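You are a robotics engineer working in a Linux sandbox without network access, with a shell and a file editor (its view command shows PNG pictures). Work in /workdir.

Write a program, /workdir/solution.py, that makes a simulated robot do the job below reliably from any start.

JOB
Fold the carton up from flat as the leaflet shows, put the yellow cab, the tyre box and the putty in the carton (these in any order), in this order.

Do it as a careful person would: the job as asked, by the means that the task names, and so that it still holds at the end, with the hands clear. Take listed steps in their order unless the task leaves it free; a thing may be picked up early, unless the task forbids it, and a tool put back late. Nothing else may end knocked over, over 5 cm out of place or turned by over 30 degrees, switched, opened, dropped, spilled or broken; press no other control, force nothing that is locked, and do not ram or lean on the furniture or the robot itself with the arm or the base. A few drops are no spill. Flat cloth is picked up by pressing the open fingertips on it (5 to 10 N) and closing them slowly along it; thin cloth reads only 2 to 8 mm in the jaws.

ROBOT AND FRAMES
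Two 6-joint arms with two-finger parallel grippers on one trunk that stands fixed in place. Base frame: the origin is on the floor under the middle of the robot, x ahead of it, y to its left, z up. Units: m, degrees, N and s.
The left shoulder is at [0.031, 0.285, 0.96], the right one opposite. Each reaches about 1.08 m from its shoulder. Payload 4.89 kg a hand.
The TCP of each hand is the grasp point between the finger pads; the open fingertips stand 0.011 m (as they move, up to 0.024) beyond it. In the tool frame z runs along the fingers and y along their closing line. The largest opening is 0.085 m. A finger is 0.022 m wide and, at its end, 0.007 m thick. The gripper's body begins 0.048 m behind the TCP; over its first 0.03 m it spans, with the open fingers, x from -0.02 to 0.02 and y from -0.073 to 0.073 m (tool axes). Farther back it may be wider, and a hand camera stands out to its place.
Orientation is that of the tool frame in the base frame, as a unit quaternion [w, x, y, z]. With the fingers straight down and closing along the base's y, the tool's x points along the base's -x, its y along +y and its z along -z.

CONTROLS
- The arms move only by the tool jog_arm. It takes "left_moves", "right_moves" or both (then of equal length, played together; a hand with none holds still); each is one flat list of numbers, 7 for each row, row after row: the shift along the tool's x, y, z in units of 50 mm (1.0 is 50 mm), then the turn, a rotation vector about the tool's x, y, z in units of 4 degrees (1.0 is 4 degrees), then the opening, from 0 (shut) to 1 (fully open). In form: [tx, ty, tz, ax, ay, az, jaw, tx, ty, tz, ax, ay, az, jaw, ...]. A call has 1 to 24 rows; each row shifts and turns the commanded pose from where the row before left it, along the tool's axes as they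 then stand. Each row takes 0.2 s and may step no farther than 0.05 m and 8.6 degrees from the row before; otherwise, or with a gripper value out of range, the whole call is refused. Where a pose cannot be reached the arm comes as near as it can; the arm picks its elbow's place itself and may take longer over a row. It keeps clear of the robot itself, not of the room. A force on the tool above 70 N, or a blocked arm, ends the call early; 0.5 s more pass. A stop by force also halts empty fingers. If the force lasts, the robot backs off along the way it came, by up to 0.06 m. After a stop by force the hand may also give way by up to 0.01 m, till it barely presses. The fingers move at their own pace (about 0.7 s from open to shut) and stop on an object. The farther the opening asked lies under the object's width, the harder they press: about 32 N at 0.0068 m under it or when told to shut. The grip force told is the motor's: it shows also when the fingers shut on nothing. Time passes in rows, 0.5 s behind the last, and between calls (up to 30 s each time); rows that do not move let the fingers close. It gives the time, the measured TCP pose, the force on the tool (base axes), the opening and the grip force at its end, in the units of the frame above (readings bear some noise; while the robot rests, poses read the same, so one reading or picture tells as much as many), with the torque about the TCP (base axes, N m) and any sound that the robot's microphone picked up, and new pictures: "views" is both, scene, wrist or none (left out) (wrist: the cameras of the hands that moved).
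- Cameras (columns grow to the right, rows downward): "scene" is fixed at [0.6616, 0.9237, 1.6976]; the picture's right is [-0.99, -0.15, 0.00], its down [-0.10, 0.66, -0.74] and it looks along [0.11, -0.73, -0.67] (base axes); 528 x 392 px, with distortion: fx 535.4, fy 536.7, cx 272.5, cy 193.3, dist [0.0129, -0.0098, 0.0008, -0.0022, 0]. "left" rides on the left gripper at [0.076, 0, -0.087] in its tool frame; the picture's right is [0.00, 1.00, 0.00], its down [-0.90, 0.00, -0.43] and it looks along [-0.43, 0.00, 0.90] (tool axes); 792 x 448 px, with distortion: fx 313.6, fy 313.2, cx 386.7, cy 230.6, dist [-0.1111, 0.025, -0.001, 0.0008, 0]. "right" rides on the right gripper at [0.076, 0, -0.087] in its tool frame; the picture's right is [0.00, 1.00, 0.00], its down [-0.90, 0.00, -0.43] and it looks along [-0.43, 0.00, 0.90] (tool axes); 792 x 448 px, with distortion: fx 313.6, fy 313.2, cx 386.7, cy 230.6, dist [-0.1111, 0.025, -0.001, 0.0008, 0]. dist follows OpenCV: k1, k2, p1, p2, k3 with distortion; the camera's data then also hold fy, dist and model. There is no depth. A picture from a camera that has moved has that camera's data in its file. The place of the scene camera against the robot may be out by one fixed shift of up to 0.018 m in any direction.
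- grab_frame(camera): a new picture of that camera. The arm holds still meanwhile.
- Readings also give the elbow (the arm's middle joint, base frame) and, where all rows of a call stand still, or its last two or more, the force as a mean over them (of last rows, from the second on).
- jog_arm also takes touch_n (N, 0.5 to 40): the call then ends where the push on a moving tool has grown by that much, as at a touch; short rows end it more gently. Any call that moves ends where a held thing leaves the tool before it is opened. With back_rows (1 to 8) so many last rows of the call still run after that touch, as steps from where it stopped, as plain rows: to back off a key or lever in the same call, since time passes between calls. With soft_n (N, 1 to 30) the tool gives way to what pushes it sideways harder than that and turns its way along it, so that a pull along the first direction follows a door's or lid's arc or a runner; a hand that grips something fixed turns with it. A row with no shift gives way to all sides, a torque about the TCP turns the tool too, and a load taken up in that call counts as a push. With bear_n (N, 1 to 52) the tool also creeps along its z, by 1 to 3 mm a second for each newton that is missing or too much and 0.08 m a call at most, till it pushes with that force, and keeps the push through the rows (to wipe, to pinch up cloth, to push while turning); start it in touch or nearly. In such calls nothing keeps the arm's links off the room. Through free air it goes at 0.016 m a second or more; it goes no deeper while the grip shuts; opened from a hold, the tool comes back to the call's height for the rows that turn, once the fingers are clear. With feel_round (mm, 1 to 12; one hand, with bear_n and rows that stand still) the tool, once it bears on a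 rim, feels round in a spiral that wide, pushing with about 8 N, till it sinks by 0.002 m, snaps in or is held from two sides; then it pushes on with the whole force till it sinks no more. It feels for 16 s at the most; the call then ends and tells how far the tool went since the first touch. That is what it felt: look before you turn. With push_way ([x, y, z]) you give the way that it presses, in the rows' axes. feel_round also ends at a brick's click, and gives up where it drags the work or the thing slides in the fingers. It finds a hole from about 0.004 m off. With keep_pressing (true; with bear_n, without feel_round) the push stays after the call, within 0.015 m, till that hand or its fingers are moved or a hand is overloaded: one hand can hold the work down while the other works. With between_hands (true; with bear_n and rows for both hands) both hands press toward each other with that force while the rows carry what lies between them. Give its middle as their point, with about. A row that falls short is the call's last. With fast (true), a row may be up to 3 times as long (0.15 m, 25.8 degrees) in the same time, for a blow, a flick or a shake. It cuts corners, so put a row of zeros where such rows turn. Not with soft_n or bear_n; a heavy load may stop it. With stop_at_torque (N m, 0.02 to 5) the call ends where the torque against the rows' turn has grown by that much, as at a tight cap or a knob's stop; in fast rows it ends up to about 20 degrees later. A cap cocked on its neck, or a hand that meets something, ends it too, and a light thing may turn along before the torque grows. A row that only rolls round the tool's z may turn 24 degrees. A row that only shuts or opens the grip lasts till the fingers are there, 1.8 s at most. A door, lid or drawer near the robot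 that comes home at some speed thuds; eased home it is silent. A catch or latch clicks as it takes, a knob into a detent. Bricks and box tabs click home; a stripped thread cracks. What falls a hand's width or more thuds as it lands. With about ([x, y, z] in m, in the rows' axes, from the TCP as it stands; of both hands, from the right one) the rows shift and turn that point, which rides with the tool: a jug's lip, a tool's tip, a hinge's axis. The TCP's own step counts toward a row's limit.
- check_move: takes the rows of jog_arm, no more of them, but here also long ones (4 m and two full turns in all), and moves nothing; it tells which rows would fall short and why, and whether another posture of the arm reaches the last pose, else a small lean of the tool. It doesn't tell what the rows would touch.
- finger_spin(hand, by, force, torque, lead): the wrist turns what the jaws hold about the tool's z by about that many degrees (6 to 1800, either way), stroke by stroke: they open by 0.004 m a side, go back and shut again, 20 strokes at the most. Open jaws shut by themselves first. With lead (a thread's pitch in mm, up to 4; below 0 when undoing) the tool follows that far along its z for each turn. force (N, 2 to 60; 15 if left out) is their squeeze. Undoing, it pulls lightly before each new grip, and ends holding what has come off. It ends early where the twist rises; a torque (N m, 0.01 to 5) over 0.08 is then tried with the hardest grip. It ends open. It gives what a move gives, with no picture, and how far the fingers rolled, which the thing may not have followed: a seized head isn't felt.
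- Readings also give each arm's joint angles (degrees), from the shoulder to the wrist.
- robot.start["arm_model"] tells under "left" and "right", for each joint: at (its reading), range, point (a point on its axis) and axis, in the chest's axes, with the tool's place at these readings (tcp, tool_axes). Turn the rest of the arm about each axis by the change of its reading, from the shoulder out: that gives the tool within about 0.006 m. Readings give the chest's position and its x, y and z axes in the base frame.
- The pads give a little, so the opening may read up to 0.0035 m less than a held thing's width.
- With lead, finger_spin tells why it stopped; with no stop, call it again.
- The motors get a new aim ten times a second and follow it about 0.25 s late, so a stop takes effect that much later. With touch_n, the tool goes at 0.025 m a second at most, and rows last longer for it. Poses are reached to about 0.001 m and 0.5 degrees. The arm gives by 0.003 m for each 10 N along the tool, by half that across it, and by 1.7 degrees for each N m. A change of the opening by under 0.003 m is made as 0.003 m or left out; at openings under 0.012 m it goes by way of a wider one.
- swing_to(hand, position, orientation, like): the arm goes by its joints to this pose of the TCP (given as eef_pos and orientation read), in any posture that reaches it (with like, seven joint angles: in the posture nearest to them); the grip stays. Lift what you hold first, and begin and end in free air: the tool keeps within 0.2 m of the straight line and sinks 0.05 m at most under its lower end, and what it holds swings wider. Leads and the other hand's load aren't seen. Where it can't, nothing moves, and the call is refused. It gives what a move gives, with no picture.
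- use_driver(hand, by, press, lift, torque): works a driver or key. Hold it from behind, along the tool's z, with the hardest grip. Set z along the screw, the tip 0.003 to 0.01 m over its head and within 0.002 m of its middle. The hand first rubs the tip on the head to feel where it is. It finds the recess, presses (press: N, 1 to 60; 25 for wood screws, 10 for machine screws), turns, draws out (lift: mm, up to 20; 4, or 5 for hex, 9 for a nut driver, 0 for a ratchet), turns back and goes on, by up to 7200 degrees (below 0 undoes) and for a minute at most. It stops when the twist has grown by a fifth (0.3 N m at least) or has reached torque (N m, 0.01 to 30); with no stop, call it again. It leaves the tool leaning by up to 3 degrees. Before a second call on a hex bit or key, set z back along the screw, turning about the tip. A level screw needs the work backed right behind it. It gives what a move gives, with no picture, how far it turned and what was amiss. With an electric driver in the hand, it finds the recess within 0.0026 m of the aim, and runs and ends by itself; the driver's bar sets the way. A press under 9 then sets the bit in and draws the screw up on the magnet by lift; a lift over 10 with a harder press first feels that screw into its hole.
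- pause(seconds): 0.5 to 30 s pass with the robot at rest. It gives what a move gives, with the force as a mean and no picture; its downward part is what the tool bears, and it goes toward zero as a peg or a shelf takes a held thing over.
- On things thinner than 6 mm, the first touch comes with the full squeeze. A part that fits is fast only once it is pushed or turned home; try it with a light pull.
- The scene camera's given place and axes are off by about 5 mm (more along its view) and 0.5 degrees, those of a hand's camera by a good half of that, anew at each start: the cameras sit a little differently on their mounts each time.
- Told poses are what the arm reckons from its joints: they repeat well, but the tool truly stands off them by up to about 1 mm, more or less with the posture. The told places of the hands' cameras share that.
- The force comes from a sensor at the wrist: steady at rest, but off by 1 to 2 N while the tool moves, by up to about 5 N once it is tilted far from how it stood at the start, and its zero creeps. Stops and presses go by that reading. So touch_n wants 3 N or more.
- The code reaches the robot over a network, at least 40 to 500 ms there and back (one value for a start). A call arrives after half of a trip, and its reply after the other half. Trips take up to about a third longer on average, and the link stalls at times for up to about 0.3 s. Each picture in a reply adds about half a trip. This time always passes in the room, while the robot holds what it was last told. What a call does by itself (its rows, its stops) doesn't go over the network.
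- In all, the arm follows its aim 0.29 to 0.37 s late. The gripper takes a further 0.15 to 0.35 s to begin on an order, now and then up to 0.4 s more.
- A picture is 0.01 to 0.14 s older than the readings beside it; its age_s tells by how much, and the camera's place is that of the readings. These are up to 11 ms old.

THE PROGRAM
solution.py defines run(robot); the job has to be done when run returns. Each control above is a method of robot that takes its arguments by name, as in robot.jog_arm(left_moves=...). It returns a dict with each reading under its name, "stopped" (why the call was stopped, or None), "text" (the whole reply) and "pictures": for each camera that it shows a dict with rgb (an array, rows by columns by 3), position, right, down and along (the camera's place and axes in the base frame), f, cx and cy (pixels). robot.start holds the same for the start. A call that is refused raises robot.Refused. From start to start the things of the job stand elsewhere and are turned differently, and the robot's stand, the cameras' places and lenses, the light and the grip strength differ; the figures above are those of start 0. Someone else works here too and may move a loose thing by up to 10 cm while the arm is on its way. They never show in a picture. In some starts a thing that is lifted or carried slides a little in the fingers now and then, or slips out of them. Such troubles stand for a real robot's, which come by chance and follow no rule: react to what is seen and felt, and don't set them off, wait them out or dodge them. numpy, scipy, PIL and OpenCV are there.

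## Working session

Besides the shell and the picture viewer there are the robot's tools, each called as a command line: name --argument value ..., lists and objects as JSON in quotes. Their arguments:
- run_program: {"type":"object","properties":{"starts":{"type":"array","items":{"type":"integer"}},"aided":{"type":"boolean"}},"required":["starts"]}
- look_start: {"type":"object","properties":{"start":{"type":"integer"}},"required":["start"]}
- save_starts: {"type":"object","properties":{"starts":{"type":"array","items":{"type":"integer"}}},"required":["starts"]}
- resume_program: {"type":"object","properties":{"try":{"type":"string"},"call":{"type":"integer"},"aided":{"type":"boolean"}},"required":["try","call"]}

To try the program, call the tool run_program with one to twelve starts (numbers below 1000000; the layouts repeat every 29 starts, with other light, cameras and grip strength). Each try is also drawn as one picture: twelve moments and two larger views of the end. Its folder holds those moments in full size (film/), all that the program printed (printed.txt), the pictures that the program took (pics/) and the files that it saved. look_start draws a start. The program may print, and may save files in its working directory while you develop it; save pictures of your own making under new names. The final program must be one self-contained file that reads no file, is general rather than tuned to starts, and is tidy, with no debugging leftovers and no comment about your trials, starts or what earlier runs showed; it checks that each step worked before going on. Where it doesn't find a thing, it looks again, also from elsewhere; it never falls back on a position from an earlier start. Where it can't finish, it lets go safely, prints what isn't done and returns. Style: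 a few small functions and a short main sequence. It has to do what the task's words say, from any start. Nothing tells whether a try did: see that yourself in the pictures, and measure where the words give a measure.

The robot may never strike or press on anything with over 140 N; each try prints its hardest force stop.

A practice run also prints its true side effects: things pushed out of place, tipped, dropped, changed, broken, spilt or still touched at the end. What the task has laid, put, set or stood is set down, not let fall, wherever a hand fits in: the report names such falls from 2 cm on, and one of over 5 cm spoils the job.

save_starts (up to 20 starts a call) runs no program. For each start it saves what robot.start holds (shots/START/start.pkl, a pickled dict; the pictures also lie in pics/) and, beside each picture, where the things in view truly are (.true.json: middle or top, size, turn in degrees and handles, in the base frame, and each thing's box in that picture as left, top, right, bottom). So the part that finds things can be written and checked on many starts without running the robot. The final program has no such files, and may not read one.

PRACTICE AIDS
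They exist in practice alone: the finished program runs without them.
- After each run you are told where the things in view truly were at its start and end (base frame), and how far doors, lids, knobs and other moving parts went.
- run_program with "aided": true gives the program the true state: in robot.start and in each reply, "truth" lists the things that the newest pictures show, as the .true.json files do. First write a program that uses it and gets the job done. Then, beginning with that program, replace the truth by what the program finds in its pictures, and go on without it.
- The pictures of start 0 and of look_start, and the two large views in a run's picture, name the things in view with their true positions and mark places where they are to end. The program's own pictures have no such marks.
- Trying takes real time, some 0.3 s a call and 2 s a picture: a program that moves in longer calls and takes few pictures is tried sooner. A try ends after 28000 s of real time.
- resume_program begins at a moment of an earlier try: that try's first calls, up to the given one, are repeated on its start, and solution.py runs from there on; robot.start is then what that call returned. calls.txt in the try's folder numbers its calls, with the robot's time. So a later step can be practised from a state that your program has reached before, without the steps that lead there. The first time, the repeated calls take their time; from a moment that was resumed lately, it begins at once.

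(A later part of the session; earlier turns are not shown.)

View /workdir/work/v.png

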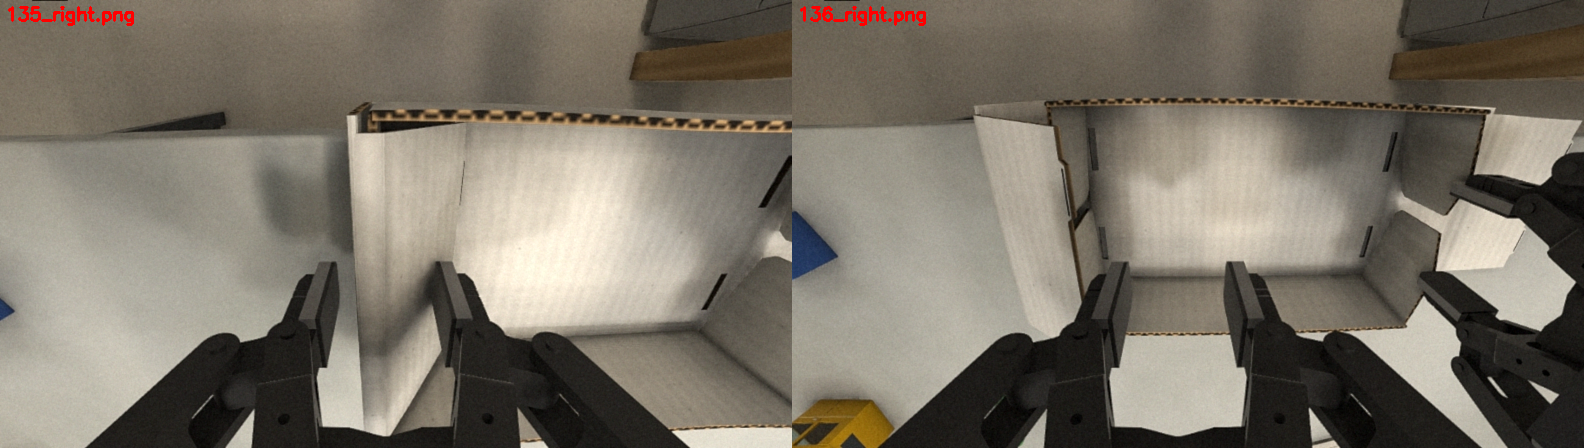

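```bash
cd /workdir/work; ls; cat lib.py; cat fold.py; cat e1.py; cat mk.sh last.sh pics.sh
```

```text
crop.py
e1.py
fold.py
geo.py
l.png
last.sh
lib.py
mk.sh
pics.sh
rect.png
s1.png
s2.png
sheet.py
top.py
v.png
import numpy as np, cv2, re, pickle, os
from scipy.spatial.transform import Rotation as Rot
np.set_printoptions(precision=4,suppress=True,linewidth=200)
TABLE=0.74
def out(*a):
    with open('log.txt','a') as f: print(*a,file=f)
def unit(v): v=np.array(v,float); return v/np.linalg.norm(v)
def rot(ax,deg): return Rot.from_rotvec(unit(ax)*np.radians(deg)).as_matrix()
DOWN=np.diag([-1.,1,-1])
def pose_of(r, hand):
    w,x,y,z = r[hand+'_orientation']
    return np.array(r[hand+'_eef_pos'],float), Rot.from_quat([x,y,z,w]).as_matrix()
def axes(z,x):
    z=unit(z); x=unit(np.array(x,float)-z*(z@np.array(x,float))); return np.c_[x,np.cross(z,x),z]
def line(a,b,step=0.04,turn=7,n=None):
    (p0,R0,j0),(p1,R1,j1)=a,b
    rv=Rot.from_matrix(R0.T@R1).as_rotvec()
    n=n or int(max(1,np.ceil(np.linalg.norm(p1-p0)/step),np.ceil(np.degrees(np.linalg.norm(rv))/turn)))
    return [(p0+(p1-p0)*k/n,R0@Rot.from_rotvec(rv*k/n).as_matrix(),j1) for k in range(1,n+1)]
def reach_of(w): return (11+np.sqrt(57.15**2-(w/2-4.9)**2)-43.0-0.9*(1-w/85))/1000
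class Rig:
    def __init__(s,robot):
        s.robot=robot; s.r=robot.start; s.T={}; s.n=0; s.verbose=60
        s.cmd={h:(*pose_of(s.r,h),1.0 if s.r[h+'_grip_width']>0.08 else (0.0 if s.r[h+'_grip_width']<0.003 else s.r[h+'_grip_width']/0.085)) for h in('left','right')}
        s.note()
    def note(s):
        s.fresh=set()
        for t in s.r.get('truth') or []:
            s.T[t['name']]=t; s.fresh.add(t['name'])
    def sync(s,h): s.cmd[h]=(*pose_of(s.r,h),s.cmd[h][2])
    def play(s,left=None,right=None,views='none',**kw):
        P={h:list(p) for h,p in(('left',left),('right',right)) if p}
        n=max(map(len,P.values()))
        for h in P: P[h]+= [P[h][-1]]*(n-len(P[h]))
        for i in range(0,n,24):
            a={}
            for h in P:
                rows=[];p0,R0,_=s.cmd[h]
                for p,R,j in P[h][i:i+24]:
                    rows+=[*(R0.T@(p-p0)/0.05),*(np.degrees(Rot.from_matrix(R0.T@R).as_rotvec())/4),j]; p0,R0=p,R
                a[h+'_moves']=[round(float(v),5) for v in rows]
            s.r=s.robot.jog_arm(**a,views=views if i+24>=n else 'none',**kw); s.note(); s.n+=1
            for h in P: s.cmd[h]=P[h][i:i+24][-1]
            if s.r['stopped'] or 'bear_n' in kw or 'soft_n' in kw:
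                for h in P: s.sync(h)
                if s.r['stopped']: break
        return s.r
    def path(s,h,goals,step=0.04,turn=7):
        res=[];a=s.cmd[h]
        for g in goals: res+=line(a,g,step,turn); a=g
        return res
    def go(s,h,*goals,step=0.04,turn=7,**kw): return s.play(**{h:s.path(h,goals,step,turn)},**kw)
    def both(s,L,R,step=0.04,turn=7,**kw): return s.play(s.path('left',L,step,turn),s.path('right',R,step,turn),**kw)
    def frame(s):
        c=s.T['carton']; a=(c['yaw']%180)-90
        e=[]
        for n,sg in(('carton left inner wall',1),('carton right inner wall',1),('carton left outer wall',1),('carton right outer wall',1)):
            if n in s.fresh:
                d=np.array(s.T[n]['pivot'])-c['centre']; e.append(np.degrees(np.arctan2(d[1],d[0]))%180-90)
        if e and abs(np.mean(e)-a)<0.8: a=np.mean(e)
        s.o=np.array([*c['centre'][:2],TABLE]); s.F=rot([0,0,1],a); s.yaw=a
    def at(s,tip,R,w=0.0):
        R=s.F@R
        return (s.o+s.F@(np.array(tip,float)/1000)-R[:,2]*reach_of(w),R,w/85)
    def tip(s,h):
        p,R=pose_of(s.r,h); return s.F.T@(p+R[:,2]*reach_of(1000*s.r[h+'_grip_width'])-s.o)*1000
    def parts(s):
        c=s.T['carton']; res={}
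        for n in s.fresh:
            t=s.T[n]
            if 'pivot' in t:
                d=s.F.T@(np.array(t['pivot'])-c['centre'])
                w=n.split()
                if w[-1]=='ear': k='e'+('L' if d[1]>0 else 'R')+('B' if d[0]>0 else 'F')
                elif w[1] in('front','back'): k='w'+('B' if d[0]>0 else 'F')
                else:
                    sign=1 if (w[1]=='right')==(np.sin(np.radians(c['yaw']))>0) else -1
                    k=('L' if sign>0 else 'R')+{'outer':'1','wall':'2','inner':'3'}[w[2]]
                res[k]=t['now']
        return dict(sorted(res.items()))
    def log(s,tag,*hands):
        r=s.r; m=f"[{s.n}] {tag} t={r['clock']}"
        for h in hands:
            m+=f" | {h[0].upper()} tip {np.round(s.tip(h),1)} F {np.round(s.F.T@np.array(r[h+'_ft_force']),1)} w {r[h+'_grip_width']*1000:.1f}"
        if r['stopped']: m+=' STOP '+str(r['stopped'])[:s.verbose]
        known=('clock','left_','right_','chest','left joints','right joints','truth')
        ex=[l for l in r['text'].split('\n') if not l.startswith(known) and l.strip() and l.strip()!=str(r['stopped']).strip()]
        if ex: m+=' EX '+' / '.join(ex)[:300]
        if 'carton' in s.fresh:
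            c=s.T['carton']; m+=f"\n      C {np.round(s.F.T@(np.array(c['centre'])-s.o)*1000)} yaw {c['yaw']%180-90-s.yaw:.0f} tilt {c['tilt']} "+' '.join(f'{k}={v:.0f}' for k,v in s.parts().items())
        out(m)
def brief(g,tag,h,*keys):
    P=g.parts(); c=g.T['carton']
    out(f"[{g.n}] {tag}: F {np.round(g.F.T@np.array(g.r[h+'_ft_force']),1)} "+' '.join(f'{k}={P.get(k)}' for k in keys)+f" C {np.round(g.F.T@(np.array(c['centre'])-g.o)*1000)} yaw {c['yaw']%180-90-g.yaw:.0f} tilt {c['tilt']}"+(' STOP '+g.r['stopped'][:80] if g.r['stopped'] else ''))
SIDE={'left':1,'right':-1}; OTHER={'left':'right','right':'left'}
def cs(a): return np.cos(np.radians(a)),np.sin(np.radians(a))
def tool(pitch=0,lean=0,roll=0):
    "pitch>0: hand leans to +X; lean>0: hand leans to +Y"
    return rot([1,0,0],-lean)@rot([0,1,0],pitch)@rot([0,0,1],roll)@DOWN
def way(R,g): return [float(v) for v in (g.F@R).T@[0,0,-1]]
def rise(g,h,z):
    p,R,j=g.cmd[h]; tipz=(p+R@[0,0,0.024])[2]
    return (p+[0,0,max(0,TABLE+z/1000-tipz)],R,j)
def hold(g,h,x,y,R,force=25,over=90,w=0):
    g.go(h,rise(g,h,over),g.at([x,y,over],R,w),g.at([x,y,25],R,w),g.at([x,y,12],R,w)); g.sync(h)
    g.play(**{h:[g.cmd[h]]*7},bear_n=force,push_way=way(R,g),keep_pressing=True)
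def let_go(g,h,z=90):
    g.sync(h); p,R,j=g.cmd[h]
    g.play(**{h:line(g.cmd[h],(p+[0,0,0.02],R,j),n=4)}); g.sync(h)
    g.go(h,rise(g,h,z))
def flap_tip(hinge,f,length,a,t,depth,half=11,rho=5):
    c,s=cs(a); d=np.array([f*c,s]); n=np.array([f*s,-c]); c,s=cs(t); w=np.array([f*s,c]); m=np.array([-f*c,s]); H=np.array([hinge,1.5])
    if a<90-t: return H+length*d+1.5*n-half*m-depth*w
    return H+(length-depth+rho)*d+(1.5+rho)*n-(half-rho)*m-rho*w
def drag(g,target,yaw):
    R={h:tool(0,10*SIDE[h]) for h in SIDE}
    g.both(*[[rise(g,h,80),g.at([0,145*SIDE[h],60],R[h]),g.at([0,145*SIDE[h],8],R[h])] for h in SIDE])
    for h in SIDE: g.sync(h)
    g.play(*[[g.cmd[h]]*4 for h in SIDE],bear_n=8)
    P={h:[] for h in SIDE}; n=int(np.linalg.norm(target-g.o[:2])/0.015)+2
    for k in range(1,n+1):
        D=rot([0,0,1],(yaw-g.yaw)*k/n); o=g.o+np.r_[target-g.o[:2],0]*k/n
        for h in SIDE:
            p,Rr,j=g.cmd[h]; P[h].append((o+D@(p-g.o),D@Rr,j))
    g.play(P['left'],P['right'],bear_n=8)
    g.both(*[[rise(g,h,30)] for h in SIDE])
    for h in SIDE: g.sync(h)
def preset_back(g):
    hold(g,'right',90,-40,tool(0,-25,90),over=60); brief(g,'hold back','right','wB')
    def P(a):
        x,z=flap_tip(66.5,-1,196.5,a,45,20); return g.at([x,40,z],tool(-45,10))
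    x,z=flap_tip(66.5,-1,196.5,-4,45,20)
    g.go('left',rise(g,'left',50),g.at([x-45,40,50],tool(-45,10)),g.at([x-45,40,z],tool(-45,10)),P(-4)); g.sync('left')
    A=list(np.arange(-4,61,4.))
    g.play(left=[P(a) for a in A]+[P(A[-1])]*12,views='both'); brief(g,'V','left','wB','wF')
    g.play(left=[P(a) for a in A[::-2]]+[P(-4)]); brief(g,'V down','left','wB','wF')
    let_go(g,'right',60); brief(g,'V free','right','wB','wF')
def fold_wall(g,f,a0,top=134):
    def P(a):
        t=np.interp(a,[40,125],[45,8]) if f<0 else 8
        depth=np.interp(a,[30,70],[20 if f<0 else 24,14])
        x,z=flap_tip(66.5*f,f,63.5,a,t,depth); return g.at([x,50,z],tool(f*t,15))
    p,R,j=P(a0); back=(p+g.F@[0.015*f,0,0],R,j)
    if f>0: g.go('left',rise(g,'left',95),(back[0]+[0,0,0.08],R,j))
    g.go('left',back); g.sync('left')
    g.play(left=[P(a) for a in np.linspace(a0,top,23)]); brief(g,'wall','left','wF','wB','eLF','eLB')
    g.play(left=[P(top)]*23,views='wrist'); brief(g,'held','left','wF','wB','eLF','eLB')
    g.play(left=[P(a) for a in np.linspace(top,62,8)]); g.go('left',rise(g,'left',95)); brief(g,'free','left','wF','wB','eLF','eLB')
FINGER=np.array([[x*a,y*b,z] for a,b,z in((9,7,0),(11,13,-10),(11,13,-24)) for x in(-1,1) for y in(-1,1)],float)
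def against(point,normal,R):
    return point+normal*np.max(FINGER@R.T@-normal)
def hold_floor(g,h,y,force=20,over=90,w=0):
    s=SIDE[h]; hold(g,h,0,s*y,tool(0,20*s,-90*s),force,over,w)
def fold_ear(g,h,f,aw,top=148):
    s=SIDE[h]; c,sn=cs(aw); d=np.array([f*c,0,sn]); ni=np.array([-f*sn,0,c]); Y=np.array([0,s,0.]); H=np.array([f*66.5,s*105,1.5])
    R=tool(f*6,10*s); key='e'+h[0].upper()+('F' if f<0 else 'B'); wk='wF' if f<0 else 'wB'
    def P(e):
        c,sn=cs(e); n=sn*Y-c*ni
        return g.at(against(H+36*d+40*(c*Y+sn*ni)+1.5*n,n,R),R)
    p,Rr,j=P(-14)
    g.go(h,rise(g,h,95),(p+[0,0,0.06],Rr,j),(p,Rr,j)); g.sync(h)
    g.play(**{h:[P(e) for e in np.linspace(-8,top,20)]}); brief(g,'ear',h,key,wk)
    g.play(**{h:[P(top)]*23}); brief(g,'held',h,key,wk)
    g.play(**{h:[P(e) for e in np.linspace(top,72,8)]}); g.go(h,rise(g,h,95)); brief(g,'free',h,key,wk)
def chain(s,a,al,be,r):
    "point on the outer face of the inner wall r from its crease, and that face's normal"
    def d(t): c,sn=cs(t); return np.array([0,s*c,sn])
    p=np.array([0,s*108.2,1.5])+63.1*d(a)+6.9*d(a+al)+r*d(a+al+be); n=d(a+al+be-90)
    return p+1.5*n,n
def elog(g,h,tag):
    k=h[0].upper(); brief(g,tag+f' tip {np.round(g.tip(h),0)} w {g.r[h+"_grip_width"]*1000:.1f}',h,k+'1',k+'2',k+'3','e'+k+'F','e'+k+'B','wF','wB')
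    ex=[l for l in g.r['text'].split('\n') if not l.startswith(('left','right','chest','truth','clock','stopped'))]
    if ex: out('   ',ex)
def lift_end(g,h,top=80):
    s=SIDE[h]; R=tool(-45,10*s)
    def Q(a):
        p,n=chain(s,a,0,0,38); c,sn=cs(a)
        hook=np.interp(a,[0,15],[7,14])
        p[0]=-62; p=p+n*(15.5*abs(c)+10*abs(sn))
        z=R@[0,0,1]; t=(hook-7.8)/z[0]
        return g.at(p+z*t,R)
    p,Rr,j=Q(-3)
    g.go(h,rise(g,h,100),(p+[-0.03,0,0.11],Rr,j),(p+[-0.03,0,0],Rr,j)); g.sync(h); g.go(h,(p,Rr,j),step=0.01); elog(g,h,'under')
    g.play(**{h:[Q(a) for a in np.linspace(0,top,18)]+[Q(top)]*6}); elog(g,h,'top')
    g.play(**{h:[Q(a) for a in np.linspace(top,20,7)]}); elog(g,h,'back')
    p,Rr,j=g.cmd[h]; g.go(h,(p+[-0.03,0,0],Rr,j)); elog(g,h,'free')
def raise_end(g,h,a0=25):
    s=SIDE[h]
    def P(a,phi,r,lean):
        R=tool(0,lean*s); p,n=chain(s,a,phi/2,phi/2,r); return g.at(against(p,n,R),R)
    p,R,j=P(a0,0,50,35); away=g.F@[0,s*0.03,0]
    g.go(h,(g.cmd[h][0]+away+[0,0,0.03],*g.cmd[h][1:]),(p+away+[0,0,0.01],R,j),(p,R,j)); g.sync(h); elog(g,h,'behind')
    g.play(**{h:[P(a,0,np.interp(a,[30,70],[50,42]),np.interp(a,[45,90],[35,8])) for a in np.linspace(a0+4,90,16)]}); elog(g,h,'up')
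    for p0 in (0,30,60):
        g.play(**{h:[P(np.interp(f,[0,20,60,90],[90,94,88,86]),f,42-f*0.07,np.interp(f,[0,60],[8,0])) for f in np.linspace(p0+5,p0+30,6)]}); elog(g,h,f'phi {p0+30}')
def hold_ears(g,h,force=12):
    s=SIDE[h]; R=tool(0,0,-90*s); Y=s*108; o=OTHER[h]
    g.go(h,rise(g,h,95),g.at([0,Y,95],R,85),g.at([0,Y,80],R,85)); g.sync(h); elog(g,o,'free')
    g.play(**{h:[g.at([0,Y,z],R,85) for z in (76,72,69,66)]}); elog(g,h,'on')
    for ws in ((81,77,73,69),(65,61,57,53)):
        g.play(**{h:[g.at([0,Y,np.interp(w,[53,85],[57,66])],R,w) for w in ws for _ in range(2)]}); elog(g,h,f'close {ws[-1]}')
    g.play(**{h:[g.cmd[h]]*7},bear_n=force,push_way=way(R,g),keep_pressing=True,views='wrist'); elog(g,h,'keep'); elog(g,o,'other')
def pinch_end(g,h):
    s=SIDE[h]; R=tool()
    def P(u,z,w): return g.at([0,s*(u+w/2),z],R,w)
    g.play(**{h:[P(72,75,w) for w in (5,10,10,15,20,20,25,30,30,35,40,42,42)]}); elog(g,h,'open')
    for z in (67,59,51,43,35):
        g.play(**{h:[P(72,z+4,42),P(72,z,42)]},views='wrist' if z in(35,) else 'none'); elog(g,h,f'z {z}')
    for w in (36,30,24,18,14,10):
        u=np.interp(w,[10,42],[110,114])-w
        g.play(**{h:[P(u,35,w)]*3},views='wrist' if w in(24,10) else 'none'); elog(g,h,f'w {w}'); out('    grip',g.r[h+'_gripper_force'])
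def inner(g,s,u,z,lean,w):
    "pose with the pad-side tip edge of the inner finger at (u,z)"
    R=tool(0,-s*lean); c,sn=cs(lean)
    return g.at([0,s*(u+c*w/2),z+sn*w/2],R,w)
def straddle(g,s,z,lean,w):
    "outer pad on the top outer corner, inner tip edge at height z"
    c,sn=cs(lean); u=109.7-(w-(65-z)*sn)/c
    return inner(g,s,u,z,lean,w)
def run(robot):
    g=Rig(robot); g.frame()
    h='right'; o=OTHER[h]; s=SIDE[h]; R=tool()
    g.cmd[o]=(*g.cmd[o][:2],53/85)
    def P(u,z,w): return g.at([0,s*(u+w/2),z],R,w)
    g.play(**{h:[P(72,75,w) for w in (5,10,10,15,20,20,25,30,30,35,40,42,42)]}); elog(g,h,'open')
    for z in (59,47,35):
        g.go(h,P(72,z,42),step=0.004); elog(g,h,f'z {z}')
    for w in (36,30,24,18,14,10,6):
        u=np.interp(w,[10,42],[110,114])-max(w,10)
        g.play(**{h:[g.at([0,s*(u+max(w,10)/2),33],R,w)]*3}); elog(g,h,f'w {w} grip {g.r[h+"_gripper_force"]}')
    g.play(**{h:[g.at([0,s*105,z],R,6) for z in (31,29,27,25,23)]}); elog(g,h,f'down')
    g.play(**{h:[g.at([0,s*105,30],R,40)]*4},views='wrist'); elog(g,h,f'open')
    g.go(h,g.at([0,s*104.5,90],R,40),g.at([0,s*50,100],R,40),views='wrist'); elog(g,h,f'up')
#!/bin/bash
cat /workdir/work/lib.py "$@" > /workdir/solution.py
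#!/bin/bash
d=$(ls -d /workdir/runs/* | tail -1); echo $d; cat $d/log.txt 2>/dev/null || ls $d
#!/bin/bash
# pics.sh N cols scale : last N pictures of the last run
d=$(ls -d /workdir/runs/* | tail -1)
cd /workdir/work; python -c "
from sheet import *
import glob
f=sorted(glob.glob('$d/pics/*.png'))[-$1:]
sheet(f,$2,'v.png',$3,[x.split('/')[-1] for x in f])
"
```

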